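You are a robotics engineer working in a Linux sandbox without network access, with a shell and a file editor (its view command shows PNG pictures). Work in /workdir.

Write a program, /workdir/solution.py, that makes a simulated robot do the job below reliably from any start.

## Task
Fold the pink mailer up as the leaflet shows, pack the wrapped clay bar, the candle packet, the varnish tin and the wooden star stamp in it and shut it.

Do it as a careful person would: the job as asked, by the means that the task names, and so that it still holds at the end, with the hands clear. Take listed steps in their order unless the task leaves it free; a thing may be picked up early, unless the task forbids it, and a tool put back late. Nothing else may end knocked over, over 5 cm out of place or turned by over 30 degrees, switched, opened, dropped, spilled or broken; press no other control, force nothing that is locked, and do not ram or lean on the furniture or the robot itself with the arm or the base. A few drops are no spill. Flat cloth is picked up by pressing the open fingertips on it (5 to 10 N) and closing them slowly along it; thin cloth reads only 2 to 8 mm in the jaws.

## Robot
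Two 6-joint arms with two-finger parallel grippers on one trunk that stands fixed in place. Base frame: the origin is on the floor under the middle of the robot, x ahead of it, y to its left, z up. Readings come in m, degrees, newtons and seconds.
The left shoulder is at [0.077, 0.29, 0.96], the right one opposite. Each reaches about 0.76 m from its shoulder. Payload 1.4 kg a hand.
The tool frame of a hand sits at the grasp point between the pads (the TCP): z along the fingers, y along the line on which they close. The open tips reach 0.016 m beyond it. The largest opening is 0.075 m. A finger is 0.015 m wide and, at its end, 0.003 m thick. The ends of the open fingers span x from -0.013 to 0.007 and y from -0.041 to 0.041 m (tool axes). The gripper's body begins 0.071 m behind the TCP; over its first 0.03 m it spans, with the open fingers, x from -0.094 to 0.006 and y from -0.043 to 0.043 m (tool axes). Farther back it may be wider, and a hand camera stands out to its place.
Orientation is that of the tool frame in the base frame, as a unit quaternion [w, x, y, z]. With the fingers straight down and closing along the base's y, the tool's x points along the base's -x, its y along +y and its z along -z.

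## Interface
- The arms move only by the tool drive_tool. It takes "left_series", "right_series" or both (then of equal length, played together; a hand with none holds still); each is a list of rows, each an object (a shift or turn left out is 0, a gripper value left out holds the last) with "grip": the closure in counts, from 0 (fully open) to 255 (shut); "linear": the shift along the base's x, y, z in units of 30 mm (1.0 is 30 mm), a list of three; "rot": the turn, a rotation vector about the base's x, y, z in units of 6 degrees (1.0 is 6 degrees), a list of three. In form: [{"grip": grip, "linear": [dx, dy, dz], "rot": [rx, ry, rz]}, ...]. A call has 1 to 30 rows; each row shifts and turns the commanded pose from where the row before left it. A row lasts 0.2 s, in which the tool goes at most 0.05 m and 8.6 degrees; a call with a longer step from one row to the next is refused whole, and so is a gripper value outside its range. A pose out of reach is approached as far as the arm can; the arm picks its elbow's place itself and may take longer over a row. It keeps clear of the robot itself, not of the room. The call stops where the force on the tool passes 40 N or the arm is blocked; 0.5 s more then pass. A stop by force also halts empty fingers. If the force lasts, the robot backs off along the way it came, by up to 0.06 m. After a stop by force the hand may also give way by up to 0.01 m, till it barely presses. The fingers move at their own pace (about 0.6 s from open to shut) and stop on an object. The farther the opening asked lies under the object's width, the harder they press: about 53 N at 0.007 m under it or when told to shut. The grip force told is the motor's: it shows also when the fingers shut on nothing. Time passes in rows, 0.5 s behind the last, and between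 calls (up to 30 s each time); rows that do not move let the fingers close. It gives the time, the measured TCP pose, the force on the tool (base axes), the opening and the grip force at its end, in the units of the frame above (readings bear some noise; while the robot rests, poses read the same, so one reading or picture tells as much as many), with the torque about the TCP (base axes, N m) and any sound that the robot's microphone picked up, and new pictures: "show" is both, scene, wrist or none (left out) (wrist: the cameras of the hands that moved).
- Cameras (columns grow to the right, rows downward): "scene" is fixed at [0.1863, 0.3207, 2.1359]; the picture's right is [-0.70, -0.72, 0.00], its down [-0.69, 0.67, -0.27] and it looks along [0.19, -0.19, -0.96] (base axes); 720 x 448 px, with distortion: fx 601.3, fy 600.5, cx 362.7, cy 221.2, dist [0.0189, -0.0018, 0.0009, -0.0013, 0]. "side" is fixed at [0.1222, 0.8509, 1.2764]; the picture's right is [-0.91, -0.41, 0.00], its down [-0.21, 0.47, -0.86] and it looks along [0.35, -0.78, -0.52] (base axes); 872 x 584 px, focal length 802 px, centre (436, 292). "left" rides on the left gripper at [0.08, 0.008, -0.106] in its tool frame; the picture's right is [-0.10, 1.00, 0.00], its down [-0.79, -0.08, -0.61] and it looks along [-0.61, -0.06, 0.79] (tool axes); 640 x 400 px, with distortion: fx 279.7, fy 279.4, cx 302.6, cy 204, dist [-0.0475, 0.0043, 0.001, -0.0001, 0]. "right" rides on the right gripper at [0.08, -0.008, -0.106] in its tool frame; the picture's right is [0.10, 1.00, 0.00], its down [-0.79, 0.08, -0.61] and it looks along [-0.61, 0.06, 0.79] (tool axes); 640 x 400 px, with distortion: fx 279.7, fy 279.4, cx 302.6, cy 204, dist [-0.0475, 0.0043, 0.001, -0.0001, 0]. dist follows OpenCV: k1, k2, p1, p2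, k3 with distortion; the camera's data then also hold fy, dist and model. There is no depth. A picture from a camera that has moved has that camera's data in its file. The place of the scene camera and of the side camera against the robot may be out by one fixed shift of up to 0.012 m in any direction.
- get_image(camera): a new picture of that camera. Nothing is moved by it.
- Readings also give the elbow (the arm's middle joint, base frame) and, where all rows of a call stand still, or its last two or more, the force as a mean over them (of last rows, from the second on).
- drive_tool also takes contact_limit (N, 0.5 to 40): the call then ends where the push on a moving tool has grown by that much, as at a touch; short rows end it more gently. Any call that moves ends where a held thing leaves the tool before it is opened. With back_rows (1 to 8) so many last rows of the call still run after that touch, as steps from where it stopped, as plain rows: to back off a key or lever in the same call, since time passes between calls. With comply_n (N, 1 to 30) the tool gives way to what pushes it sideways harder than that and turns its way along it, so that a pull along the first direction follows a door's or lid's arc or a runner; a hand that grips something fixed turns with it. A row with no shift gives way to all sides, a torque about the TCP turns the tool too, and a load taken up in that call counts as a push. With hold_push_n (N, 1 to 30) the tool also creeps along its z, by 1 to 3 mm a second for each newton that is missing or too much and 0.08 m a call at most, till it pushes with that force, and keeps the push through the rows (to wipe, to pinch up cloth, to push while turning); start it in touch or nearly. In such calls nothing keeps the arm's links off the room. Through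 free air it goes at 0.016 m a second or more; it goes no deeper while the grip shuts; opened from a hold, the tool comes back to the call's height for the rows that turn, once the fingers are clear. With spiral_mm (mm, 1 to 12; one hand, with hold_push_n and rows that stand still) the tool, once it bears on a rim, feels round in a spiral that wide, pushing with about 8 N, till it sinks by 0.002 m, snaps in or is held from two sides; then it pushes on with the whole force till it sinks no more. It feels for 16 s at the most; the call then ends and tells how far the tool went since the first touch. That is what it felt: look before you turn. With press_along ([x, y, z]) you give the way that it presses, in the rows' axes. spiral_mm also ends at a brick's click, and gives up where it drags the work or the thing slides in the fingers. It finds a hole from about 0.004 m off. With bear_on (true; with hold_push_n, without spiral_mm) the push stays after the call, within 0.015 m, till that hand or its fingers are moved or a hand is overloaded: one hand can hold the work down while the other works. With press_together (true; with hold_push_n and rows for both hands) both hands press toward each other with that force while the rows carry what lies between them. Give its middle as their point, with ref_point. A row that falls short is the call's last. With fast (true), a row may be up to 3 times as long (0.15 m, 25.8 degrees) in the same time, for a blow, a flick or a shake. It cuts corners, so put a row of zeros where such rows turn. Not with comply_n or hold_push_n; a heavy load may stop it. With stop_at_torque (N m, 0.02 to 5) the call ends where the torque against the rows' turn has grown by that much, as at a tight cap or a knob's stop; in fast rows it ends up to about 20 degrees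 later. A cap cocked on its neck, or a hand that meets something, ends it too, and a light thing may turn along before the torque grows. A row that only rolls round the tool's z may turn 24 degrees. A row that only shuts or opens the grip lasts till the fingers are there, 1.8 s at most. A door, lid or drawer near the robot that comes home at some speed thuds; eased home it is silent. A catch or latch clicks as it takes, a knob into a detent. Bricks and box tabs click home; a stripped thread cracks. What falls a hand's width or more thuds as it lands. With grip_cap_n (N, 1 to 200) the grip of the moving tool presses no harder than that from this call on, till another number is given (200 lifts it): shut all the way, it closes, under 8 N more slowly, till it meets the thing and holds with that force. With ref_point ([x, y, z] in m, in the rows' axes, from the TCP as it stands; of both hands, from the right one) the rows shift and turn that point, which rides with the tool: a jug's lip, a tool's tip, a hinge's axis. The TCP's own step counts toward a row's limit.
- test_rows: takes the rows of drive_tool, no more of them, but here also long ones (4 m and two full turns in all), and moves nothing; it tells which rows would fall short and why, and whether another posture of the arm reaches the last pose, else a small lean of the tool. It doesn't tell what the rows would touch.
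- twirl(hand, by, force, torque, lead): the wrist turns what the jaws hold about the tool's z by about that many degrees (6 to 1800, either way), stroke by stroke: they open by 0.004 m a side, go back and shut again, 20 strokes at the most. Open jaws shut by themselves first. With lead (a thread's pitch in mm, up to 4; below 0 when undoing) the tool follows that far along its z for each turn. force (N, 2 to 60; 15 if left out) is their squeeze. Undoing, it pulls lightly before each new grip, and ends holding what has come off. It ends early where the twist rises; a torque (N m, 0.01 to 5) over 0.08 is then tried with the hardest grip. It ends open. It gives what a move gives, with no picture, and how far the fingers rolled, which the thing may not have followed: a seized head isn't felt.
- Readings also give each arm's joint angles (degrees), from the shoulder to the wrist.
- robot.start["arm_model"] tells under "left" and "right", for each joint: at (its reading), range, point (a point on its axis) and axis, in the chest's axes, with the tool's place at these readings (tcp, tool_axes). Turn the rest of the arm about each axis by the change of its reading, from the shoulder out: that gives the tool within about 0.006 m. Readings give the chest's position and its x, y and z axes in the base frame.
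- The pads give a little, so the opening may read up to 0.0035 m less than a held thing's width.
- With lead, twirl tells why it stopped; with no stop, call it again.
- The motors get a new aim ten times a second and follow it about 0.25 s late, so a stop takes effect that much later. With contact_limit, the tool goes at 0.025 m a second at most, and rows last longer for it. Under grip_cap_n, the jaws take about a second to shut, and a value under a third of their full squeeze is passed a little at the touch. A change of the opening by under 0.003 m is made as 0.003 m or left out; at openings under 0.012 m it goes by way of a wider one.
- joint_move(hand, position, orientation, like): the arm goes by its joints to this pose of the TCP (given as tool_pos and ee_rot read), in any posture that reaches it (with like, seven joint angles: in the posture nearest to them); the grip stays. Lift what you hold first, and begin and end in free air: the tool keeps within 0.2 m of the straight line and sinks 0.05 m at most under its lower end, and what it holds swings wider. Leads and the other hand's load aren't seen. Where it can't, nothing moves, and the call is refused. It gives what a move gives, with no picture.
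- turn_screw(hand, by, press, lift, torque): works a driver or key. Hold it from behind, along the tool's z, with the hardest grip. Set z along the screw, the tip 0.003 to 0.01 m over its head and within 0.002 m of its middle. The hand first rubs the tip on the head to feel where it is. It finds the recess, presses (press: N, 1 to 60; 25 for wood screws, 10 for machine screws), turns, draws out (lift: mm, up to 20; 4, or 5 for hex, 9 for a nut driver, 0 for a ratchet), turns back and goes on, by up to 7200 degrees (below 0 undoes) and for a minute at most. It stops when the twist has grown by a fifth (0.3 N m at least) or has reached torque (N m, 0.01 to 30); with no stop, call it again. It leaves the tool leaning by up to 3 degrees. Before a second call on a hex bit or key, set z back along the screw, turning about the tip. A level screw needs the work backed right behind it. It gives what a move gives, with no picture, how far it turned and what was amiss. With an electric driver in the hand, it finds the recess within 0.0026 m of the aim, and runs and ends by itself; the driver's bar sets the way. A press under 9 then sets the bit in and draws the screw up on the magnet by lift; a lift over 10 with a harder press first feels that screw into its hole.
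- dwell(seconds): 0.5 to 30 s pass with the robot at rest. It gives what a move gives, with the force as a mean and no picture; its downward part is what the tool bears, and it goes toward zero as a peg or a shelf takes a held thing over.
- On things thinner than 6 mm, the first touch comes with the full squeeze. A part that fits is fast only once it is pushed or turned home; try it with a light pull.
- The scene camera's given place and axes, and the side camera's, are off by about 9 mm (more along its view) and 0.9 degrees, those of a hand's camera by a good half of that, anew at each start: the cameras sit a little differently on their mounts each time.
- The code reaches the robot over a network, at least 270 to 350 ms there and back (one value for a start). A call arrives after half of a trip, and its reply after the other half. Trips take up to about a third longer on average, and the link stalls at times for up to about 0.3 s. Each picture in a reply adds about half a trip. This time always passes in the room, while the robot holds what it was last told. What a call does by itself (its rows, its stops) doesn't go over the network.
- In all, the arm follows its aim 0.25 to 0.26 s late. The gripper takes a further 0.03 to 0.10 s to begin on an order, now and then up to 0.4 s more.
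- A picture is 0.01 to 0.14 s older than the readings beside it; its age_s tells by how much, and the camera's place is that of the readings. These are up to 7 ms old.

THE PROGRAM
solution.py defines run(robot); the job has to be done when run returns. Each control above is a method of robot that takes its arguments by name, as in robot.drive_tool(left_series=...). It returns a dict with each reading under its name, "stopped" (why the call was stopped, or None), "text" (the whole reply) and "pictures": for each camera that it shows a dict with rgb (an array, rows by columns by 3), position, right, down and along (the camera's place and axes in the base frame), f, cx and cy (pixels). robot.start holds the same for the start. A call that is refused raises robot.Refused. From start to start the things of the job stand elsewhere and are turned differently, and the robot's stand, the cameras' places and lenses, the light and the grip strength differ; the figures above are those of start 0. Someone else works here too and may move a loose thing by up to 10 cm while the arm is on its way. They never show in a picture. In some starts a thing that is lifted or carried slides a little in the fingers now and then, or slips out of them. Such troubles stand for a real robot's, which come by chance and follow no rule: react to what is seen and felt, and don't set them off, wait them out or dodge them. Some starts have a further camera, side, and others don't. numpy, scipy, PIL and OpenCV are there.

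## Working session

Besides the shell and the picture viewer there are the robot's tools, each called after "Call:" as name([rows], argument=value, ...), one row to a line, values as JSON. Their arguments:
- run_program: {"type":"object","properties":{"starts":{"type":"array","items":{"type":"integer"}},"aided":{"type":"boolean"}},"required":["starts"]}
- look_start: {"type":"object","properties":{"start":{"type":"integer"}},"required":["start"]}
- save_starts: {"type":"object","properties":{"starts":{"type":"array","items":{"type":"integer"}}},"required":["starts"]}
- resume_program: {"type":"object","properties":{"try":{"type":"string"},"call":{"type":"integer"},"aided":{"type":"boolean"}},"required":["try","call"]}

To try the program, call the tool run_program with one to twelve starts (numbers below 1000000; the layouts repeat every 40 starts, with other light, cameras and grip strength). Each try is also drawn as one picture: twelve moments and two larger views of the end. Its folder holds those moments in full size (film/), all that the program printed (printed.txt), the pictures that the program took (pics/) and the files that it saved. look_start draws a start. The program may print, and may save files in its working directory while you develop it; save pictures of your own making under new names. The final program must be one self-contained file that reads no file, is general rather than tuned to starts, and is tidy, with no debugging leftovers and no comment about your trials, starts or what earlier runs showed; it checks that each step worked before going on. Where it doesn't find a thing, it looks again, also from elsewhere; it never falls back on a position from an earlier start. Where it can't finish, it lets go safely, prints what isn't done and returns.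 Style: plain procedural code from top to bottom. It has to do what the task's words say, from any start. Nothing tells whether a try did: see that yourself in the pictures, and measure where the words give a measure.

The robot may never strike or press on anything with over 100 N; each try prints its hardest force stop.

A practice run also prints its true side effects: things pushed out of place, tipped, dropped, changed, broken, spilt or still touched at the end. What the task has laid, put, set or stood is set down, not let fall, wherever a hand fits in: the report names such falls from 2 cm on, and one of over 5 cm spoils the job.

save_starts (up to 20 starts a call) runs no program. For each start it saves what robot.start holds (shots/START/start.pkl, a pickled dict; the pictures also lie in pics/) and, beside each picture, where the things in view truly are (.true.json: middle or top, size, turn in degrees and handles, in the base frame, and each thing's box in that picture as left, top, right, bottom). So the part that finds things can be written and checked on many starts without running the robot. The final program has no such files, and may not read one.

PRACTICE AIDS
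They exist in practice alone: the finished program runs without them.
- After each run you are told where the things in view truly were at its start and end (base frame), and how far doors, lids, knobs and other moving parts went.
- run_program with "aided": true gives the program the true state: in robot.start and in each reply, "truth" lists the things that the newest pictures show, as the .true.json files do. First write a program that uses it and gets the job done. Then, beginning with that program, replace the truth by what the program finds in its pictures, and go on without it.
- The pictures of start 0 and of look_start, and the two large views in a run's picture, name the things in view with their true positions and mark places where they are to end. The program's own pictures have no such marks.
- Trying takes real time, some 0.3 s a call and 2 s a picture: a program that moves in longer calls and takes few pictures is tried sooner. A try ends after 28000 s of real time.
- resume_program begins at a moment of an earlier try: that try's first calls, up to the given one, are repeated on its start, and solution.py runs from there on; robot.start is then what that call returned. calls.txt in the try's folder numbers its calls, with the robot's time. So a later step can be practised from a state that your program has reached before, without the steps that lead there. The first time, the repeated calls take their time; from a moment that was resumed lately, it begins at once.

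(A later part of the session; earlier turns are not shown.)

```bash
cd /workdir; cat src/a_core.py
```

```text
"""Fold the pink mailer, pack the four things in it and shut it.

Lengths are in millimetres and angles in degrees throughout. The mailer's own frame has its
origin on the table under the middle of its floor, x to its right wall and y to its lid.
"""
import re
from contextlib import suppress
from itertools import chain as chained, islice, product

import cv2
import numpy as np
from scipy.spatial import cKDTree
from scipy.spatial.distance import cdist

HANDS = ("left", "right")
SIDE = {"left": 1, "right": -1}
TABLE = 740.0
CARD = 3.0
UP = np.array([0.0, 0.0, 1.0])
S = {}


class Setback(Exception):
    """A step has not worked; the text says how."""


def other(hand):
    return HANDS[1 - HANDS.index(hand)]


# ---------------------------------------------------------------- rotations

def turn(vector):
    return cv2.Rodrigues(np.radians(np.asarray(vector, float)))[0]


def turn_of(matrix):
    return np.degrees(cv2.Rodrigues(np.ascontiguousarray(matrix))[0].ravel())


def about_z(angle):
    return turn([0, 0, angle])


def wrap(angle):
    return (angle + 180) % 360 - 180


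def unit(v):
    return np.asarray(v, float) / np.linalg.norm(v)


def bearing(v):
    return np.degrees(np.arctan2(v[1], v[0]))


def square_up(matrix):
    u, _, v = np.linalg.svd(matrix)
    return u @ v


def from_quaternion(q):
    sine = np.linalg.norm(q[1:])
    return turn(np.array(q[1:]) / max(sine, 1e-9) * 2 * np.degrees(np.arctan2(sine, q[0])))


def to_quaternion(matrix):
    v = np.radians(turn_of(matrix))
    angle = max(np.linalg.norm(v), 1e-9)
    return [float(np.cos(angle / 2))] + [float(x) for x in v / angle * np.sin(angle / 2)]


def attitude(heading, pitch=0.0, roll=0.0):
    """Fingers down, heels to the heading; pitch swings the tips there, roll swings them to its left."""
    return about_z(heading) @ turn([roll, 0, 0]) @ turn([0, -pitch, 0]) @ np.diag([-1.0, 1.0, -1.0])


# ---------------------------------------------------------------- the arms

JOINTS = [0, 1, 3, 4, 5, 6]
STIFFNESS = np.array([80.0, 80.0, 80.0, 10.0, 10.0, 10.0])       # N m per radian
DEAD_BAND = np.array([0.25, 1.3, 0.9, 0.9, 0.75, 0.55])          # lag that friction causes
SAG = np.array([0.0, 0.07, 0.1, 0.6, 0.6, 0.0])                  # degrees per N m of weight
LINK_MASS = np.array([1.47, 0.98, 0.47, 0.4, 0.6])
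TIP = np.array([0.0, 0.0, 16.0])
OPEN = 75.0
# Calibration: joint offsets, turn and shift of the base, turn and shift of the hand's camera.
CAL_SPREAD = np.array([1.2, 1.2, 0.8, 2.8, 1.2, 4.0, 0.5, 0.8, 1.0, 7, 5, 2, 0.35, 0.35, 0.35, 5, 5, 5])


def read_joints(hand):
    """The joint angles, refined with the finer reading of the tool's pose."""
    reply = S["reply"]
    place = np.array(reply[hand + "_tool_pos"]) * 1000
    q = np.array(reply[hand + "_joint angles"])[JOINTS]
    finer = solve(S[hand], place, from_quaternion(reply[hand + "_ee_rot"]), q)[0]
    return q + np.clip(finer - q, -0.05, 0.05)


def set_up_arms(robot):
    S.clear()
    S.update(robot=robot, reply=robot.start, box=None, folds={}, items={}, fixtures=np.zeros((1, 3)),
             scene=None, load=None, sightings=[], fingertips={}, heard=[], holder=None, draw=0.0)
    chest = np.array(robot.start["chest position"]) * 1000
    for hand in HANDS:
        model = robot.start["arm_model"][hand]
        axis = np.array(model["axis"])[JOINTS]
        S[hand] = arm = dict(
            at=np.array(model["at"])[JOINTS], limits=np.array(model["range"])[JOINTS],
            point=np.array(model["point"])[JOINTS] * 1000 + chest,
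            axis=axis / np.linalg.norm(axis, axis=1)[:, None],
            tcp=np.array(model["tcp"]) * 1000 + chest, axes=square_up(np.array(model["tool_axes"]).T),
            cal=np.zeros(18), dead=DEAD_BAND.copy(), bias=np.zeros(6), drag=np.zeros(6),
            push=np.zeros(6), width=OPEN, lags=[])
        arm["q"] = arm["aim"] = read_joints(hand)
        arm["sent"] = chain(arm, arm["q"])[:2]
        lens = robot.start["pictures"][hand]
        place, axes = arm["sent"]
        arm["mount"] = (axes.T @ (np.array(lens["position"]) * 1000 - place),
                        axes.T @ square_up(np.c_[lens["right"], lens["down"], lens["along"]]))


def chain(arm, q):
    """Place and axes of the TCP by the arm's model, and a point on each joint with its axis."""
    axes, shift = np.eye(3), np.zeros(3)
    points, lines = np.empty((6, 3)), np.empty((6, 3))
    for i in range(6):
        points[i], lines[i] = axes @ arm["point"][i] + shift, axes @ arm["axis"][i]
        axes = axes @ turn(arm["axis"][i] * (q[i] - arm["at"][i]))
        shift = points[i] - axes @ arm["point"][i]
    return axes @ arm["tcp"] + shift, axes @ arm["axes"], points, lines


def solve(arm, place, axes, q):
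    """Joint angles near q that put the model's TCP there, and by how much they miss."""
    q = np.array(q, float)
    for _ in range(40):
        p, a, points, lines = chain(arm, q)
        miss = np.r_[place - p, np.radians(turn_of(axes @ a.T)) * 200]
        if np.linalg.norm(miss) < 0.01:
            break
        jacobian = np.vstack([np.cross(lines, p - points).T, lines.T * 200])
        step = jacobian.T @ np.linalg.solve(jacobian @ jacobian.T + 4 * np.eye(6), miss)
        q += np.degrees(step * min(1, 0.3 / np.abs(step).max()))
    return q, np.linalg.norm(miss)


def sag(arm, q):
    _, axes, p, lines = chain(arm, q)
    centres = np.array([(p[1] + p[2]) / 2, (p[2] + p[3]) / 2, (p[3] + p[4]) / 2, p[4], p[5] + 20 * axes[:, 2]])
    torque = np.zeros(6)
    for j in range(1, 5):
        lever = LINK_MASS[j - 1:] @ (centres[j - 1:] - p[j]) / 1000
        torque[j] = 9.81 * (lever[0] * lines[j, 1] - lever[1] * lines[j, 0])
    return SAG * torque


BASE_PIVOT = np.array([430.0, 0.0, TABLE])


def true_pose(arm, q, cal=None):
    """Where the fingertips truly are at these readings, and the tool's axes."""
    cal = arm["cal"] if cal is None else cal
    place, axes = chain(arm, q + cal[:6] + sag(arm, q))[:2]
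    base = turn(cal[6:9])
    return base @ (place + axes @ TIP - BASE_PIVOT) + BASE_PIVOT + cal[9:12], base @ axes


def camera_pose(arm, q, cal=None):
    cal = arm["cal"] if cal is None else cal
    tip, axes = true_pose(arm, q, cal)
    return tip + axes @ (arm["mount"][0] + cal[15:18] - TIP), axes @ turn(cal[12:15]) @ arm["mount"][1]


def joints_for(arm, tip, axes, near=None):
    """The readings at which the fingertips are truly there, and the room left to the joints' ends."""
    cal = arm["cal"]
    base = turn(cal[6:9])
    axes = base.T @ axes
    place = base.T @ (tip - BASE_PIVOT - cal[9:12]) + BASE_PIVOT - axes @ TIP
    if near is None:
        wrist = place - axes @ [44.0, 0.0, 166.0] - arm["point"][0]
        bearing = np.degrees(np.arctan2(wrist[1], wrist[0]))
        heel = np.degrees(np.arctan2(-axes[1, 0], -axes[0, 0]))
        near = np.array([bearing * arm["axis"][0, 2], 45.0, 95.0, 30.0, 90.0, 0.0])
        near[5] = -wrap(heel - bearing) * arm["axis"][0, 2]
    q, miss = solve(arm, place, axes, near)
    q = q - cal[:6] - sag(arm, q - cal[:6])
    room = np.minimum(q - arm["limits"][:, 0], arm["limits"][:, 1] - q)
    room[2] -= 4
    return q, room.min() if miss < 0.1 else -90.0


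def tip_now(hand):
    return true_pose(S[hand], read_joints(hand))


def tip_meant(hand):
    return true_pose(S[hand], S[hand]["q"])


# ---------------------------------------------------------------- moving

def to(tip=None, axes=None, width=None, push=(0, 0, 0), free=False, step=None):
    """A waypoint: place of the fingertips, tool axes, opening, and the force that the tips are to exert
    (with the torque about them, where there are six numbers).

    A free waypoint is reached by any clear way rather than along a line; step is its own pace."""
    return dict(tip=tip, axes=axes, width=width, push=np.r_[push, np.zeros(6 - len(push))], free=free, step=step)


def yield_of(arm, q, push):
    """How far the joints give under a force at the fingertips."""
    place, axes, points, lines = chain(arm, q)
    return np.degrees((np.cross(lines, place + axes @ TIP - points) @ push[:3] + lines @ push[3:]) / 1000 / STIFFNESS)


def plan_leg(arm, start, goal, count):
    """The rows of one leg: joint angles, force and opening for each."""
    q, push, width = start
    tip, axes = true_pose(arm, q)
    end_tip = tip if goal["tip"] is None else np.asarray(goal["tip"], float)
    end_axes = axes if goal["axes"] is None else goal["axes"]
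    width = width if goal["width"] is None else goal["width"]
    swing = turn_of(end_axes @ axes.T)
    rows = []
    for k in np.arange(1, count + 1) / count:
        q, room = joints_for(arm, tip + (end_tip - tip) * k, turn(swing * k) @ axes, q)
        if room < 0:
            raise Setback("a pose that the job needs is out of reach")
        rows.append((q, push + (goal["push"] - push) * k, width))
    return rows


def leg_length(arm, start, goal, step, swing):
    poses = [true_pose(arm, start[0])] + [true_pose(arm, row[0]) for row in plan_leg(arm, start, goal, 3)]
    far = max(np.linalg.norm(b[0] - a[0]) for a, b in zip(poses, poses[1:])) * 3
    wide = max(np.linalg.norm(turn_of(b[1] @ a[1].T)) for a, b in zip(poses, poses[1:])) * 3
    firm = np.linalg.norm((goal["push"] - start[1])[:3]) / 4
    return int(np.ceil(max(far / (goal["step"] or step), wide / swing, firm, 1) - 1e-6))


def move(left=None, right=None, step=30.0, swing=7.0, rest=0, show=None, **options):
    """Take one or both hands through their waypoints together; step and swing are the pace of a row."""
    ways = {hand: way if isinstance(way, list) else [way]
            for hand, way in zip(HANDS, (left, right)) if way is not None}
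    for hand in list(ways):
        if ways[hand][0]["free"]:
            travel(hand, ways[hand][0], show if len(ways[hand]) == 1 else None)
            ways[hand] = ways[hand][1:]
    ways = {hand: way for hand, way in ways.items() if way}
    if not ways:
        return
    plans = {hand: [(S[hand]["q"], S[hand]["push"], S[hand]["width"])] for hand in ways}
    for leg in range(max(map(len, ways.values()))):
        goals = {hand: way[leg] if leg < len(way) else to(push=way[-1]["push"]) for hand, way in ways.items()}
        count = max(leg_length(S[hand], plans[hand][-1], goals[hand], step, swing) for hand in ways)
        for hand in ways:
            plans[hand] += plan_leg(S[hand], plans[hand][-1], goals[hand], count)
    aims = {hand: [aim_for(S[hand], *row) for row in plan[1:] + plan[-1:] * rest] for hand, plan in plans.items()}
    send(aims, show, **options)


def aim_for(arm, q, push, width):
    """The pose to command so that the soft joints come to q against friction and the force."""
    arm["drag"] = np.clip(arm["drag"] + (q - arm["q"]) / 0.15, -1, 1)
    arm.update(q=q, push=push, width=width)
    aim = q + arm["drag"] * arm["dead"] + arm["bias"] + yield_of(arm, q, push)
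    arm["aim"] = np.clip(aim, arm["limits"][:, 0] + 0.5, arm["limits"][:, 1] - 0.5)
    return chain(arm, arm["aim"])[:2] + (width,)


def send(aims, show=None, **options):
    """Command the poses in turn."""
    series, leads_to = {hand: [] for hand in aims}, []
    for k, poses in enumerate(zip(*aims.values())):
        steps = [(place - S[hand]["sent"][0], turn_of(axes @ S[hand]["sent"][1].T))
                 for hand, (place, axes, _) in zip(aims, poses)]
        parts = int(max(max(np.linalg.norm(d) / 49.5, np.linalg.norm(r) / 8.5) for d, r in steps)) + 1
        leads_to += [k] * parts
        for hand, (place, axes, width), (d, r) in zip(aims, poses, steps):
            series[hand] += [dict(linear=(d / parts / 30).tolist(), rot=(r / parts / 6).tolist(),
                                  grip=int(round(255 * (1 - width / OPEN))))] * parts
            S[hand]["sent"] = (place, axes)
    for first in range(0, len(leads_to), 30):
        extra = dict(show=show) if show and first + 30 >= len(leads_to) else {}
        reply = call("drive_tool", **{hand + "_series": rows[first:first + 30] for hand, rows in series.items()}, **extra, **options)
        lost = re.search(r"row (\d+).*left the tool", reply["text"])
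        if lost:
            last = {hand: S[hand]["sent"] + (S[hand]["width"],) for hand in HANDS}
            for hand in HANDS:
                S[hand]["sent"] = chain(S[hand], read_joints(hand))[:2]
            reached = leads_to[min(first + int(lost[1]), len(leads_to) - 1)]
            for hand in set(HANDS) - set(aims):
                send({hand: [last[hand]] * 2})
            return send({hand: poses[reached:] for hand, poses in aims.items()}, show, **options)
        if reply["stopped"] or "out of reach" in reply["text"]:
            for hand in HANDS:
                take_stock(hand)
            raise Setback("a move was cut short: " + str(reply["stopped"] or "out of reach"))


def call(name, **arguments):
    try:
        reply = getattr(S["robot"], name)(**arguments)
    except S["robot"].Refused as refusal:
        for hand in HANDS:
            take_stock(hand)
        raise Setback("a call was refused: " + str(refusal))
    if "clock" in reply:
        S["reply"] = reply
    S["heard"] += re.findall("click", reply["text"])
    return reply


def drive(hand, way, **pace):
    move(**{hand: way}, **pace)


def opening(hand):
    return S["reply"][hand + "_width"] * 1000


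def squeeze(hand):
    return S["reply"][hand + "_grasp_force"]


def astray(hand):
    return tip_now(hand)[0] - tip_meant(hand)[0]


def insist(holds, fault):
    if not holds:
        raise Setback(fault)


def take_stock(hand):
    """After a move that was cut short, go on from where the arm is."""
    arm = S[hand]
    arm.update(q=read_joints(hand), push=np.zeros(6), drag=np.zeros(6))
    arm["sent"] = chain(arm, arm["q"])[:2]


def anchor(hand):
    """Set the commanded pose outright, in free air, so that the rows count from a known place."""
    arm = S[hand]
    place, axes = chain(arm, arm["q"])[:2]
    like = np.insert(arm["q"], 2, 0.0).tolist()
    call("joint_move", hand=hand, position=(place / 1000).tolist(), orientation=to_quaternion(axes), like=like)
    arm.update(sent=(place, axes), aim=arm["q"].copy(), drag=np.zeros(6))


def learn_friction(hand):
    """Refit each joint's lag from the moves that ended in free air."""
    arm = S[hand]
    arm["lags"].append((arm["drag"].copy(), arm["aim"] - read_joints(hand)))
    drag, lag = (np.array(x) for x in zip(*arm["lags"][-24:]))
    for j in range(6):
        sure = np.abs(drag[:, j]) > 0.99
        rows = np.vstack([np.c_[drag[sure, j], np.ones(sure.sum())], np.eye(2)])
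        arm["dead"][j], arm["bias"][j] = np.linalg.lstsq(rows, np.r_[lag[sure, j], DEAD_BAND[j], 0], rcond=None)[0]


def give_of(arm, q):
    """How far the fingertips give way for each newton, as a matrix."""
    place, axes, points, lines = chain(arm, q)
    levers = np.cross(lines, place + axes @ TIP - points)
    return levers.T @ (levers / STIFFNESS[:, None]) / 1000


def force_short(hand):
    """The further force that would bring the fingertips to where they are meant to be."""
    arm = S[hand]
    return np.linalg.solve(give_of(arm, arm["q"]) + 1.5 * np.eye(3), tip_meant(hand)[0] - tip_now(hand)[0])


def strive(hand, way, more):
    """Go to a waypoint with some more force than it asks; gives what to add at the next one, by how far this falls short."""
    drive(hand, dict(way, push=way["push"] + np.r_[more, 0, 0, 0]), step=6, swing=4, rest=2)
    return more + 0.5 * force_short(hand)
```

```bash
cd /workdir; cat src/d_fold.py | head -330
```

```text
# ---------------------------------------------------------------- handling the card

CORNER = np.array([6.0, 0.0, 0.0])      # the corner of the shut fingertips that leads when they are pitched


def work_with(hand):
    """The steps are written for the left hand; for the right one the mailer's frame is mirrored."""
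    S["mirror"] = SIDE[hand]
    return hand, other(hand)


def at(x, y, z):
    return placed(S["box"], [S["mirror"] * x, y, z])


def along(x, y, z):
    return about_z(S["box"][2]) @ np.array([S["mirror"] * x, y, z], float)


def facing(heading, pitch=0.0, roll=0.0):
    return attitude(S["box"][2] + 90 + S["mirror"] * (heading - 90), pitch, S["mirror"] * roll)


def leaning(outward, lean, pitch, away=(1, 0, 0)):
    """Jaws across a crease, the heels pointing away along it, the hand leaning outward from it."""
    lengthwise = np.cross(outward, UP)
    return turn(-lean * lengthwise) @ attitude(bearing(np.sign(lengthwise @ away) * lengthwise), pitch)


def touch(point, axes, push=(0, 0, 0), part=CORNER, width=0.0, **manner):
    """A waypoint that brings a given part of the fingertips to a point."""
    return to(np.asarray(point, float) - axes @ part, axes, width, push, **manner)


def fold(name):
    return S["folds"].get(name, 0.0)


def crease_torque(angle, length):
    """N mm that it takes to bend a fresh crease of this length so far."""
    return length / 186 * min(8 * angle, 70 + 2.2 * angle)


def ray(outward, angle):
    """The direction of a flap that has been raised by an angle, and the way that its end then moves."""
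    c, s = np.cos(np.radians(angle)), np.sin(np.radians(angle))
    return c * outward + s * UP, c * UP - s * outward


def pinch(hand, what, way=None):
    drive(hand, way or to(width=0), rest=4)
    rep('pinch ' + what, hand)
    insist(0.9 < opening(hand) < 9, "the jaws have missed the " + what)


def let_go(hand):
    tip = tip_meant(hand)[0]
    drive(hand, [to(tip, push=-3 * UP), to(tip + 8 * UP), to(tip + 80 * UP)], step=20)


# ---------------------------------------------------------------- bringing the blank to where both hands can work

def short_of_leaflet(box):
    """This pose of the mailer, or one so much nearer that it keeps clear of the leaflet."""
    points = (mailer_points(box, S["folds"]) - placed(S["leaflet"], [0, 0, 0])) @ about_z(S["leaflet"][2])
    room = (0.45 * points[:, 2] - points[:, 0])[np.abs(points[:, 1]) < 225].min(initial=500)
    return box + [min(0, room - 16), 0, 0]


def change_to(goal, start=None):
    start = S["box"] if start is None else start
    return np.r_[goal[:2] - start[:2], wrap(goal[2] - start[2])]


def poses_between(start, change, count):
    return [start] + [short_of_leaflet(start + k * change) for k in np.linspace(0, 1, count)[1:]]


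def station(room=165):
    """Where most of the work is done, with the lid away from the robot and at least so much room to the leaflet."""
    x, y, angle = S["leaflet"]
    return np.array([min(max(425, S["edge"] + 85), x + y * np.tan(np.radians(angle)) - room), 0.0, -90.0])


def plan_room():
    """Choose where the long walls are raised, with the lid toward the nearer hand, and chart the room that the work needs."""
    S["first"] = "left" if abs(wrap(S["box"][2])) < 90 else "right"
    S["sideways"] = short_of_leaflet(np.array([max(440, S["edge"] + 105), -65.0 * SIDE[S["first"]], 90.0 - 90 * SIDE[S["first"]]]))
    # Where the leaflet leaves little room, the hands take the blank further out and work more upright.
    S["cramped"] = np.clip((420 - S["sideways"][0]) / 85, 0, 1)
    S["beyond"] = 52 * S["cramped"]
    swept = poses_between(S["box"], change_to(S["sideways"]), 9) + poses_between(S["sideways"], change_to(station(190), S["sideways"]), 9)
    needed = np.any([footprint(box, 25) for box in swept], 0).astype(np.uint8)
    cv2.rectangle(needed, *cells(placed(station(190), [(-300, -170, 0), (300, 160, 0)])).tolist(), 1, -1)
    S["out of the way"] = cv2.distanceTransform(1 - needed, cv2.DIST_L2, 5) * GRID


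PRESS_SPOTS = np.array([(side * x, y, CARD) for side in (1, -1) for x, y in (
    (195, 30), (195, -30), (170, 0), (125, 35), (125, -35), (118, 85), (118, -85), (110, 180), (60, 200), (50, 250),
    (0, 250), (60, 140), (60, -90), (30, -90), (70, 0))])


def at_ease(hand, path):
    """The most upright attitude in which the arm reaches all along a path near the table."""
    way = max(path - S[hand]["point"][0], key=lambda v: np.linalg.norm(v[:2]))
    return attitude(bearing(way), max(8.0, (np.linalg.norm(way[:2]) - 410) / 4.5))


def pressing_pair(poses):
    """Two spots far apart on the blank that the hands can press on all along its way, as their paths; or None."""
    paths = np.array([placed(box, PRESS_SPOTS) for box in poses]).swapaxes(0, 1)
    usable = {}
    for hand in HANDS:
        around = (cKDTree(S["fixtures"]), np.zeros((1, 4)))
        usable[hand] = [path for path in paths if path[:, 0].min() > S["edge"] + 25 and at_ease(hand, path)[2, 2] < -0.72
                        and all(is_free(hand, touch(point + 2 * UP, at_ease(hand, path)), around) for point in path[::3])]
    pair = max(product(*usable.values()), key=lambda ab: (ab[0] - ab[1])[:, 1].min(), default=None)
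    return pair if pair and (pair[0] - pair[1])[:, 1].min() > 110 else None


def slide_blank(goal):
    """Press on the blank with both hands and carry it toward a pose, by one stroke."""
    change = change_to(goal)
    change /= np.ceil(max(abs(change[2]) / 65, 0.01))
    for share in ([1, 1, 1], [0.5, 0.5, 0.5], [0.5, 0.5, 0], [0.25, 0.25, 0.25]):
        poses = poses_between(S["box"], change * share, 7)
        pair = pressing_pair(poses)
        if pair:
            break
    insist(pair, "the hands cannot both reach the blank")
    ways = {}
    for hand, path in zip(HANDS, pair):
        axes = at_ease(hand, path)
        drag = [2.6 * unit(b - a + 1e-6) - 7 * UP for a, b in zip(path, path[1:])]
        ways[hand] = ([touch(path[0] + 60 * UP, axes, free=True), touch(path[0] + 8 * UP, axes), touch(path[0], axes, -UP, step=2.5),
                       touch(path[0], axes, -7 * UP), touch(path[0], axes, drag[0])]
                      + [touch(p, axes, f) for p, f in zip(path[1:], drag)]
                      + [touch(path[-1], axes, -4 * UP), touch(path[-1] + 6 * UP, axes), touch(path[-1] + 70 * UP, axes)])
    if clearances(S["left"], joints_for(S["left"], ways["left"][0]["tip"], ways["left"][0]["axes"])[0], 0, surroundings("left"))[1] < 20:
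        stand_aside("right")
    move(**ways, step=14)
    S["box"] = S["box"] + 0.85 * (poses[-1] - S["box"])


# ---------------------------------------------------------------- the front and back walls

def hold_down(hand, spot, axes):
    drive(hand, [touch(spot + 80 * UP, axes, free=True), touch(spot + 8 * UP, axes), touch(spot, axes, -UP, step=2.5),
                 touch(spot, axes, -18 * UP)], step=20)


def scoop(hand, edge, outward, width=50.0):
    """Get a finger under the cut edge of a long flat flap; gives the means to place that finger, or None.

    One corner of the pad lifts the edge by friction. The finger then rocks about that corner till its
    other corner hangs below the card, leans back and slips in."""
    lengthwise = np.cross(outward, UP)
    side = np.sign(lengthwise[0])

    def finger(point, pitch, lean, push=(0, 0, 0), skew=0.0, **manner):
        axes = turn(-lean * lengthwise) @ attitude(bearing(side * lengthwise) - side * skew, pitch)
        return touch(point, axes, push, np.array([-7.0, side * width / 2, 0.0]), width, **manner)
    start, press = edge + 8 * outward, -4 * outward
    drive(hand, [finger(start + 40 * UP, -2, 10, skew=16, free=True), finger(start + 8 * UP, -2, 10, skew=16),
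                 finger(start, -2, 10, -UP, 16, step=2), finger(edge - outward, -2, 10, press - UP, 16, step=1.5),
                 finger(edge - outward, -2, 10, press - 7 * UP, 16)])
    edge = edge + (np.clip(astray(hand) @ outward, -5, 5) - 1) * outward
    rep('seat', hand)
    top = edge + 24 * UP - 1.5 * outward
    drive(hand, [finger(edge + UP, -2, 10, press, 16, step=0.7), finger(top, -2, 7, press, 16, step=5),
                 finger(top, 32, 7, press, 16), finger(top + UP, 32, 22, press)], swing=4)
    rep('top', hand, pic='scene')
    if astray(hand) @ outward < -10:
        drive(hand, finger(top + 25 * outward + 20 * UP, 32, 22))
        return None
    drive(hand, [finger(top + 2 * UP, 32, 45, press / 2), finger(top - 12 * outward + 12 * UP, 32, 50, press / 4, step=5)], swing=5)
    return finger


def astride(hinge, outward, angle, reach, pitch, width, **manner):
    """A waypoint for the jaws on either side of a flap that stands at an angle."""
    return to(hinge + reach * ray(outward, angle)[0], leaning(outward, 90 - angle, pitch), width, **manner)


def by_lid(wall, lid, torque=0.0, press=0.0, width=0.0, depth=66.0, **manner):
    """A waypoint for the jaws on tuck and lid, which then bend the back wall like a rod.

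    wall and lid are their angles to the table, torque is what the wall's crease takes."""
    out = along(0, 1, 0)
    (radial, onward), rod = ray(out, wall), (162 - depth) * ray(out, lid)[0]
    own = np.sign(lid - wall) * crease_torque(abs(lid - wall), 164)
    force = (torque - own) / 59 * onward - press * radial
    return to(at(S["beyond"], 56.5, 1.5) + 59 * radial + rod, leaning(out, 90 - lid, 28), width,
              np.r_[force, np.cross(force, rod) + own * np.cross(out, UP)], **manner)


def front_pitch():
    return 35 - 5 * S["cramped"]


def by_front(hand, angle, torque=0.0, press=0.0, width=0.0, lift=0.0, aside=False, **manner):
    """A waypoint for the jaws on the front wall: to bend it, or aside toward the hand's own end of it to hold the box.

    There the hand is steeper while its camera has to clear a loose side flap."""
    out, hinge = along(0, -1, 0), placed(S["box"], [-SIDE[hand] * (50 if aside else S["beyond"]), -56.5, 1.5 + lift])
    pitch = front_pitch() if not aside else 19 if fold(hand + " wall") < 70 else 36
    return to(hinge + 14 * ray(out, angle)[0], leaning(out, 90 - angle, pitch, hinge - S[hand]["point"][0]), width,
              np.r_[-press * UP, torque * np.cross(out, UP)], **manner)


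def take_lid(hand):
    """Get the jaws round the end of the lid, off the table or where it already stands up."""
    out, wall, lid = along(0, 1, 0), fold("back"), fold("back") + fold("lid")
    if 59 * ray(out, wall)[0][2] + 162 * ray(out, lid)[0][2] > 28:
        end = by_lid(wall, lid, depth=0)["tip"]
        drive(hand, [astride(end, out, max(lid, 36), 50, 28, 70, free=True), astride(end, out, max(lid, 36), -25, 28, 70)], step=15)
        wall, lid = max(wall, 28), max(lid, 42)
    else:
        middle = 1.4 * S["beyond"] - 30
        finger = next(filter(None, (scoop(hand, at(middle + x, 277.4, -0.5), out) for x in (0, 12, -12))), None)
        insist(finger, "the finger does not get under the lid")
        drive(hand, [finger(at(middle, 56.5, 1.5) + 200 * ray(out, a)[0], 32, 52, 0.7 * ray(out, a)[1]) for a in (15, 25)], step=15)
        wall, lid = 28, 42
    drive(hand, [by_lid(wall, lid, 60, width=50, depth=30), by_lid(wall, lid, 60, width=50)], step=15)
    pinch(hand, "lid", by_lid(wall + 2, lid, 120))


def raise_front(hand, helper):
    """With its back wall set, the blank tilts on the lid; the helper takes the front wall and bends it well past square."""
    back, out = at(S["beyond"], 56.5, 1.5), along(0, 1, 0)
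    drive(helper, astride(back, -out, 24, 215, front_pitch(), 60, free=True))
    drive(hand, by_lid(22, 22, -30, 1), swing=5, rest=1)
    rep('tilt', hand, pic='scene')
    drive(helper, astride(back, -out, 24, 127, front_pitch(), 60), step=20)
    pinch(helper, "front wall")
    move(**{hand: [by_lid(30, 23), by_lid(37, 22, 0, 1), by_lid(39, 19, 0, 1)],
            helper: [by_front(helper, 45, 120, lift=28), by_front(helper, 60, 190, lift=5), by_front(helper, 70, 220, 4, step=3)]}, step=15)


def raise_long_walls():
    """The creases spring back, so each wall is bent far beyond square."""
    hand, helper = work_with(S["first"])
    if fold("front") < 25:
        hold_down(helper, at(20, -25, CARD), facing(0, 15, 25))
        take_lid(hand)
        drive(hand, [by_lid(a, a - 5, crease_torque(a, 186), 3) for a in (50, 75, 100)], swing=5, rest=1)
        rep('back', hand, helper, pic='scene')
        drive(hand, [by_lid(75, 75, 150, 3), by_lid(55, 55, 0, 1)], swing=5)
        let_go(helper)
        S["folds"].update(back=55.0, lid=0.0)
        raise_front(hand, helper)
    else:
        hold_by_front(helper, fold("front"), False)
        take_lid(hand)
        drive(hand, by_lid(39, 19, 0, 1), swing=5)
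    drive(helper, [by_front(helper, a, crease_torque(a, 186) + 35 * max(0, a - 132), np.interp(a, [110, 143], [7, 11]))
                   for a in (110, 135, 143)], swing=5, rest=2)
    rep('front', hand, helper, pic='scene')
    drive(helper, [by_front(helper, 110, 150, 7), by_front(helper, 80, 0, 8)], swing=5)
    drive(hand, [by_lid(*stage) for stage in ((65, 55, 120, 3), (90, 68, 240, 6), (112, 76, 300, 8), (130, 80, 330, 9), (146, 82, 720, 10))],
          step=10, swing=5, rest=2)
    rep('back', hand, helper, pic='scene')
    drive(hand, [by_lid(138, 84, 330, 5), by_lid(125, 84, 200, 4), by_lid(105, 86, 100, 3), by_lid(88, 88, 0, 1)], step=10, swing=5)
    move(**{hand: to(width=40), helper: to(width=40)}, rest=2)
    move(**{hand: by_lid(86, 76, width=40, depth=-25), helper: by_front(helper, 80, width=40, lift=80)})
    S["holder"] = None
    S["folds"].update(front=78.0, back=70.0, lid=-26.0, tuck=0.0)
    stand_aside(hand)
    inspect(helper, "back", "lid", "front")
    insist(min(fold("front"), fold("back")) > 60, "the front and back walls do not stand")
    S["folds"].update(back=67.0, lid=-27.0)


# ---------------------------------------------------------------- holding and shifting the box

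def take_hold(hand):
    """Note how the box lies in a hand that has gripped it."""
    tip, axes = tip_now(hand)
    S["hold"] = (hand, axes.T @ (placed(S["box"], [0, 0, 0]) - tip), axes.T @ about_z(S["box"][2])[:, 0])


def follow_hold():
    hand, middle, right = S["hold"]
    tip, axes = tip_now(hand)
    S["box"] = np.r_[(tip + axes @ middle)[:2], bearing(axes @ right)]


def square_to(hand, outward, middle):
    """A panel lies flat between the jaws: correct the box's turn, and its place so that the panel's middle fits."""
    tip, axes = tip_now(hand)
    normal = axes[:, 1] * np.sign(axes[:, 1] @ outward)
    level = unit(normal * [1, 1, 0])
    shift = normal @ (tip - middle) / (normal @ level)
    S["box"] = S["box"] + np.r_[shift * level[:2], wrap(bearing(level) - bearing(outward))]


def release(lean=0.0, aside=0.0):
    """Take the holding hand off the front wall; as it rises, it leans away and goes to its own side by so much."""
    hand, S["holder"] = S["holder"], None
    if hand:
        tip, axes = tip_meant(hand)
        drive(hand, to(tip), rest=1)
        drive(hand, to(width=38), rest=2)
        right = about_z(S["box"][2])[:, 0]
        drive(hand, [to(tip + 14 * UP, turn(lean * right) @ axes), to(tip + 100 * UP - aside * SIDE[hand] * right)])


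def hold_by_front(hand, angle, aside=True):
    if S["holder"] != hand:
        if S["holder"]:
            stand_aside(hand)
        release()
        if not is_free(hand, by_front(hand, angle, width=56, lift=10, aside=aside), surroundings(hand), -50):
            stand_aside(other(hand))
        drive(hand, by_front(hand, angle - 4, width=56, lift=110, aside=aside, free=True))
        check_unmoved()
        drive(hand, by_front(hand, angle - 2, width=56, lift=10, aside=aside))
        pinch(hand, "front wall", by_front(hand, angle, lift=10, aside=aside))
        square_to(hand, along(0, -1, 0), at(0, -56.5, 1.5))
        S["holder"] = hand
    drive(hand, by_front(hand, angle, 0, 12, lift=10, aside=aside), rest=1)
    take_hold(hand)
    S["folds"]["front"] = angle


def shift_box(goal, holder):
    """Slide the box to a pose by the hand that holds it."""
    change, push = change_to(goal), S[holder]["push"]
```

```bash
cd /workdir; cat src/d_fold.py | tail -n +331; cat src/f_run.py
```

```text
    if np.abs(change / [8, 8, 3]).max() > 1:
        drive(holder, to(), rest=1)
        take_hold(holder)
        tip, axes = tip_meant(holder)
        held = (tip - at(0, 0, 0)) @ about_z(S["box"][2])
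        drive(holder, [to(placed(box, held), about_z(box[2] - S["box"][2]) @ axes) for box in poses_between(S["box"], change, 7)[1:]],
              step=15, swing=5, rest=2)
        follow_hold()
        drive(holder, to(push=push), rest=1)


def hold_at_station(holder, angle, room=165):
    """Take the box by its front wall and bring it to its station; a quarter turn takes one hand after the other."""
    change = change_to(station(room))
    if abs(change[2]) > 55:
        nearer = "left" if change[2] > 0 else "right"
        hold_by_front(nearer, angle)
        shift_box(S["box"] + change * (0.55 + 0.2 * S["cramped"]), nearer)
        release()
    if abs(change[2]) > 20:
        stand_aside(other(holder))
    hold_by_front(holder, angle)
    shift_box(station(room), holder)


# ---------------------------------------------------------------- the ears and side walls

def fold_ear(hand, end):
    """Push the left ear of the front (-1) or back (1) wall round, till it springs back to square."""
    out = along(-1, 0, 0)

    def tip(angle, force=0.0, off=6.0, reach=37.0):
        upward, inward = ray(along(0, end, 0), np.interp(angle, [70, 150], [64, 54]) if end > 0 else 80)
        hinge = at(-90, 56.5 * end, 1.5) + 25 * upward
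        c, s = np.cos(np.radians(angle)), np.sin(np.radians(angle))
        radial, onward = c * out + s * inward, c * inward - s * out
        axes = leaning(out, np.interp(angle, [0, 150], [38, 28]), np.interp(angle, [0, 150], [20 - 16 * S["cramped"] * (end < 0), 18 + 18 * end]))
        return to(hinge + reach * radial - off * onward, axes, 0, force * onward)
    start = tip(0, off=36, reach=42)
    drive(hand, [to(start["tip"] + 50 * out + 90 * UP, start["axes"], 0, free=True), to(start["tip"] + 30 * out + 15 * UP), start])
    drive(hand, [tip(a, crease_torque(a, 55) / 38) for a in (0, 20, 40, 60, 80, 100, 120, 135, 148, 158)], step=8, rest=1)
    rep('ear', hand, pic='scene')
    drive(hand, [tip(130, 1.3), tip(112, 0.7), tip(90), tip(80, off=18)], step=12)
    drive(hand, to(tip_meant(hand)[0] + 90 * UP + 30 * out))


def nudge_back_wall(hand):
    """Push the back wall upright again, near its left corner."""
    axes = leaning(along(-1, 0, 0), 66, 22)
    drive(hand, [to(at(-190, 96, 100), axes, 0, free=True), to(at(-130, 96, 45)), to(at(-76, 96, 28)),
                 to(at(-76, 65, 30), push=along(0, -4, 0), step=6)], rest=1)
    rep('nudge', hand, pic='scene')
    drive(hand, [to(at(-76, 90, 30), step=5), to(at(-130, 96, 45)), to(at(-190, 96, 100))])
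    S["folds"]["back"] = 67.0


def beside(way, height, push=(0, 0), **manner):
    """A waypoint for the shut fingers, so far outside the foot of the left wall and so high."""
    out = along(-1, 0, 0)
    return to(at(-93.3 - way, 0, height), leaning(out, np.interp(way, [105, 150], [60, 48]), 20), 0, push[1] * UP - push[0] * out, **manner)


def raise_side(hand, holder):
    """The holder tilts the box, so that a finger gets under the left flap and can push it upright."""
    crease, pivot = np.cross(along(-1, 0, 0), UP), at(93.3, 0, 0)
    (grip, level), push, tilt = tip_meant(holder), S[holder]["push"], turn(9 * crease)
    drive(hand, beside(170, 70, free=True))
    move(**{hand: beside(160, 16), holder: to(pivot + tilt @ (grip - pivot), tilt @ level, push=-2 * UP)}, step=15, swing=3, rest=1)
    drive(hand, beside(105, 18), step=12)
    move(**{hand: [beside(92, 50), beside(84, 58, (0.5, 1))], holder: [to(grip, level, push=-2 * UP), to(grip, push=push)]}, step=8)
    drive(hand, [beside(62, 76, (1, 1)), beside(35, 88, (1.5, 0.5)), beside(0, 92, (2, 0))], step=12, rest=1)
    rep('raised', hand, holder, pic='scene')
    drive(hand, [beside(45, 80), beside(90, 55), beside(135, 60), beside(150, 165)], step=20)
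    follow_hold()


def fold_ears(side):
    """Turn in both ears of a side, and give its flap a first bend so that it clears them later."""
    hand, holder = work_with(side)
    ears, wall = [side + " front ear", side + " back ear"], side + " wall"
    hold_at_station(holder, 80, 190)
    inspect(hand)
    for end, ear in zip((-1, 1), ears):
        if fold(ear) < 60:
            fold_ear(hand, end)
            S["folds"].update({ear: 90.0, "back": 54.0} if end > 0 else {ear: 90.0})
    if side == S["first"]:
        nudge_back_wall(hand)
    if fold(wall) < 25:
        raise_side(hand, holder)
        S["folds"][wall] = 42.0
    inspect(hand, wall, *ears)
    insist(min(map(fold, ears)) > 60 and fold(wall) > 25, "the " + side + " ears and flap have not stayed")


def grip_lightly(hand, force):
    """Grip hard, and ease the grip to one in which the card can slide."""
    for less in range(5):
        drive(hand, to(width=0), rest=4, grip_cap_n=200)
        drive(hand, to(), rest=6, grip_cap_n=force - less)
        rep(f'light g{squeeze(hand)}', hand)
        if squeeze(hand) < force + 8:
            return
    raise Setback("the " + hand + " grip does not ease")


def clamp_ears(hand):
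    """Take both ears of a side in one light pinch and draw them down to the floor.

    The back ear goes along, and with it the back wall comes upright; the pads slide on the front ear."""
    axes, height = leaning(along(-1, 0, 0), 0, 46), max(17, 8.4 + 0.92 * (87 - fold("back"))) + S["draw"]
    drive(hand, [to(at(-90, 16, 155), axes, 36, free=True), to(at(-90, 16, 40), step=20)], rest=1)
    drive(hand, to(at(-90, 16, height + 6.5), width=20), step=5, rest=2, grip_cap_n=200)
    drive(hand, to(at(-90, 16, height) - astray(hand) * [0.5, 0.5, 1]), step=3, rest=2)
    grip_lightly(hand, 11)
    insist(1.8 < opening(hand) < 7, "the jaws have missed the ears")
    for push in (5, 8, 12, 16, 20, 24):
        drive(hand, to(at(-90, 7, 4), push=-push * UP, step=3), rest=1)
        if tip_now(hand)[0][2] < TABLE + 10.5 - 0.17 * push:
            drive(hand, to(push=-push * UP), rest=3, grip_cap_n=200)
            drive(hand, to(push=-14 * UP), rest=1)
            rep(f'firm {push} g{squeeze(hand)}', hand, pic='scene')
            return
    raise Setback("the ears do not come level")


def astride_side(outer, inner, push=(0, 0), **manner):
    """A waypoint for both fingertips, each given by its way inward from the left wall's foot and its height."""
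    out, span, middle = along(-1, 0, 0), np.subtract(inner, outer), np.add(inner, outer) / 2
    return to(at(middle[0] - 93.3, 0, middle[1]), leaning(out, bearing(span), 20), np.linalg.norm(span),
              push[1] * UP - push[0] * out, **manner)


def roll_over(hand):
    """Raise the left wall and roll its inner half over the ears."""
    drive(hand, [beside(150, 165, free=True), beside(150, 25), beside(85, 25)], step=20)
    for stage in ([((-90, 22), (-70, 65), (0.5, 1))],
                  [((-60, 20), (-32, 80), (1, 0.5)), ((-28, 28), (4, 94), (1.5, 0))],
                  [((-12, 30), (26, 94), (2, -1)), ((-2, 32), (42, 87), (2, -2))],
                  [((-2, 40), (47, 76), (1.5, -3)), ((-2, 44), (47, 63), (1, -3))],
                  [((-2, 44), (47, 52), (0, -3)), ((-2, 38), (45, 38), (0, -3))]):
        drive(hand, [astride_side(*jaws) for jaws in stage], step=5, swing=4, rest=2)
    rep('over', hand, pic='scene')


def squeeze_home(hand):
    """Squeeze the inner wall home, and draw its tabs down into their slots with a light grip; tells whether they clicked."""
    drive(hand, astride_side((-2, 25), (39, 25), (0, -1.5)), step=5)
    S["heard"] = []
    for down in (3, 6, 9):
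        drive(hand, [astride_side((-2, z), (way, z), (0, -down)) for way, z in ((31, 21), (22, 18))], step=5, rest=2)
        rep('roll', hand, pic='scene')
        drive(hand, astride_side((3, 18), (3.01, 18), (0, -down)), rest=4)
        rep('shut', hand, pic='scene')
        if opening(hand) < 11:
            break
    insist(5 < opening(hand) < 11, "the inner wall does not come home")
    grip_lightly(hand, 9)
    slide = [astride_side((3, z), (3.01, z), (0, -force)) for z, force in ((15, 6), (13, 10), (11, 15), (9, 20), (9, 20), (14, 0))]
    drive(hand, slide, step=2, rest=2)
    rep(f'slide g{squeeze(hand)}', hand, pic='scene')
    drive(hand, astride_side((-10, 14), (17, 14)), rest=2, grip_cap_n=200)
    return bool(S["heard"])


def seat_side(hand):
    drive(hand, [astride_side((-10, 95), (17, 95)), to(at(-89, 0, 90), facing(0, 0, 28), 0), to(at(-89, 0, 70)),
                 to(at(-89, 0, 63), step=2), to(at(-89, 0, 61), push=-20 * UP)], rest=2)
    rep('seat', hand, pic='scene')
    let_go(hand)


def straddle_side(hand):
    """Come down with the jaws on either side of the left wall, which stands rolled."""
    drive(hand, to(at(-90, 0, 95), leaning(along(-1, 0, 0), 0, 20), 36, free=True))
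    check_unmoved()
    drive(hand, to(at(-90, 0, 35)))


def hold_by_side(holder):
    work_with(holder)
    straddle_side(holder)
    drive(holder, to(width=0), rest=3)
    insist(5 < opening(holder) < 12, "the jaws have missed the side wall")
    square_to(holder, along(-1, 0, 0), at(-90, 0, 1.5))
    drive(holder, to(push=-12 * UP), rest=1)


def hold_by_ears(holder):
    """Hold the front and back walls upright, by the ears on the holder's side."""
    hold_at_station(other(holder), 88)
    inspect(holder)
    work_with(holder)
    if fold("back") < 66:
        nudge_back_wall(holder)
    clamp_ears(holder)
    release(aside=45)
    S["folds"].update(front=88.0, back=86.0)


def lock_side(side):
    """Roll a side wall home. It closes only over ears that lie level, so the other hand sees to that from the far side."""
    hand, holder = side, other(side)
    parts = side_parts(side)
    locked = dict.fromkeys([*parts, side + " front ear", side + " back ear", "front", "back"], 90.0)
    rolled, second = fold(parts[0]) > 75 and fold(parts[2]) > 60, fold(holder + " inner") > 60
    if second:
        hold_by_side(holder)
    else:
        hold_by_ears(holder)
    if second or rolled:
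        inspect(hand)
    else:
        inspect(hand, "back", "lid", seek=False)
        rep(f'back {fold("back"):.1f}')
        if abs(fold("back") - 85.5) > 3.2:
            S["draw"] += np.clip(0.7 * (85.5 - fold("back")), -3, 3)
            raise Setback("the back wall is not held upright")
    work_with(hand)
    S["folds"].update({part: fold(part) for part in parts})
    if rolled:
        straddle_side(hand)
    else:
        roll_over(hand)
    if not squeeze_home(hand):
        squeeze_home(hand)
    S["folds"].update(locked)
    seat_side(hand)
    stand_aside(hand)
    tip = tip_meant(holder)[0]
    drive(holder, to(tip), rest=1)
    drive(holder, to(width=30), rest=2)
    drive(holder, to(tip + 145 * UP))
    stand_aside(holder)
    inspect(hand, *parts)
    insist(min(map(fold, parts)) > 60, "the " + side + " wall has sprung open")
    S["folds"].update(locked)


# ---------------------------------------------------------------- the job

TRIES = 5


def get_ready():
    for hand in HANDS:
        anchor(hand)
    stand_aside(*HANDS)
    find_blank()
    views = survey()
    insist(any(find_leaflet(view, S["box"]) for view in views), "the leaflet is not in sight")
    for name in ITEMS:
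        look_for(name, views)
    find_table(views, S["box"])
    plan_room()


def in_the_way(name):
    return S["out of the way"][tuple(cells(S["items"][name])[::-1])] < 36 or not any(grips(name, S["items"][name], True))


def clear_away(name):
    look_for(name)
    if in_the_way(name):
        park(name)
        insist(not in_the_way(name), "the " + name + " is still in the way")


def lay_blank():
    stand_aside(*HANDS)
    inspect(other(S["first"]))
    for _ in range(7):
        if np.abs(change_to(S["sideways"]) / [12, 25, 6]).max() < 1:
            stand_aside(*HANDS)
            survey()
            return
        slide_blank(S["sideways"])
        inspect(other(S["first"]))
    raise Setback("the blank does not slide into place")


def pack(name):
    look_for(name)
    if not is_packed(name):
        if not any(grips(name, S["items"][name], True)):
            park(name)
        hand = plan_packing(name)[0]
        stand_aside(other(hand))
        inspect(hand)
        put_in(name)
        stand_aside(hand)
        look_for(name)
        note('packed', name)
        insist(is_packed(name), "the " + name + " does not lie clear of the walls")


def check_contents():
    for name in ITEMS:
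        pack(name)


def persist(creases, step, *arguments):
    """Do a step; after a setback let go, look at the mailer and the creases that the step bends, and try anew."""
    for attempt in range(1, TRIES + 1):
        try:
            if attempt > 1:
                stand_aside(*HANDS)
                for hand in HANDS:
                    anchor(hand)
                if S["scene"]:
                    inspect("left", *creases)
                    stand_aside("left")
            return step(*arguments)
        except Setback as trouble:
            print("Setback:", trouble)
            note('setback', trouble)
            back_off()
            if attempt == TRIES:
                raise


def steps():
    """What each step is for, the creases that it bends, and the step itself."""
    yield "find the mailer and the things", [], get_ready
    for name in ITEMS:
        yield "move the " + name + " out of the way", [], clear_away, name
    yield "lay the blank in reach", [], lay_blank
    yield "raise the front and back walls", ["back", "lid", "front"], raise_long_walls
    sides = other(S.get("first", "left")), S.get("first", "left")
    for side in sides:
        yield "fold the " + side + " ears in", ["back", side + " wall", side + " front ear", side + " back ear"], fold_ears, side
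    for side, walls in zip(sides, (["back", "front"], [])):
        yield "roll and lock the " + side + " wall", walls + side_parts(side), lock_side, side
    for name in ITEMS:
        yield "pack the " + name, [], pack, name
    yield "see that all four things are in", [], check_contents
    yield "fold the lid's flaps", ["lid", "tuck", "left wing", "right wing"], fold_lid_flaps
    yield "shut the lid", ["lid", "tuck"], shut_lid


def run(robot):
    set_up_arms(robot)
    to_do, outcome = steps(), "The mailer is folded, packed and shut."
    for what, *step in to_do:
        try:
            persist(*step)
        except Setback:
            outcome = "Not done: " + "; ".join([what] + [later[0] for later in to_do])
    for hand in HANDS:
        with suppress(Setback):
            stand_aside(hand)
    print(outcome)
```

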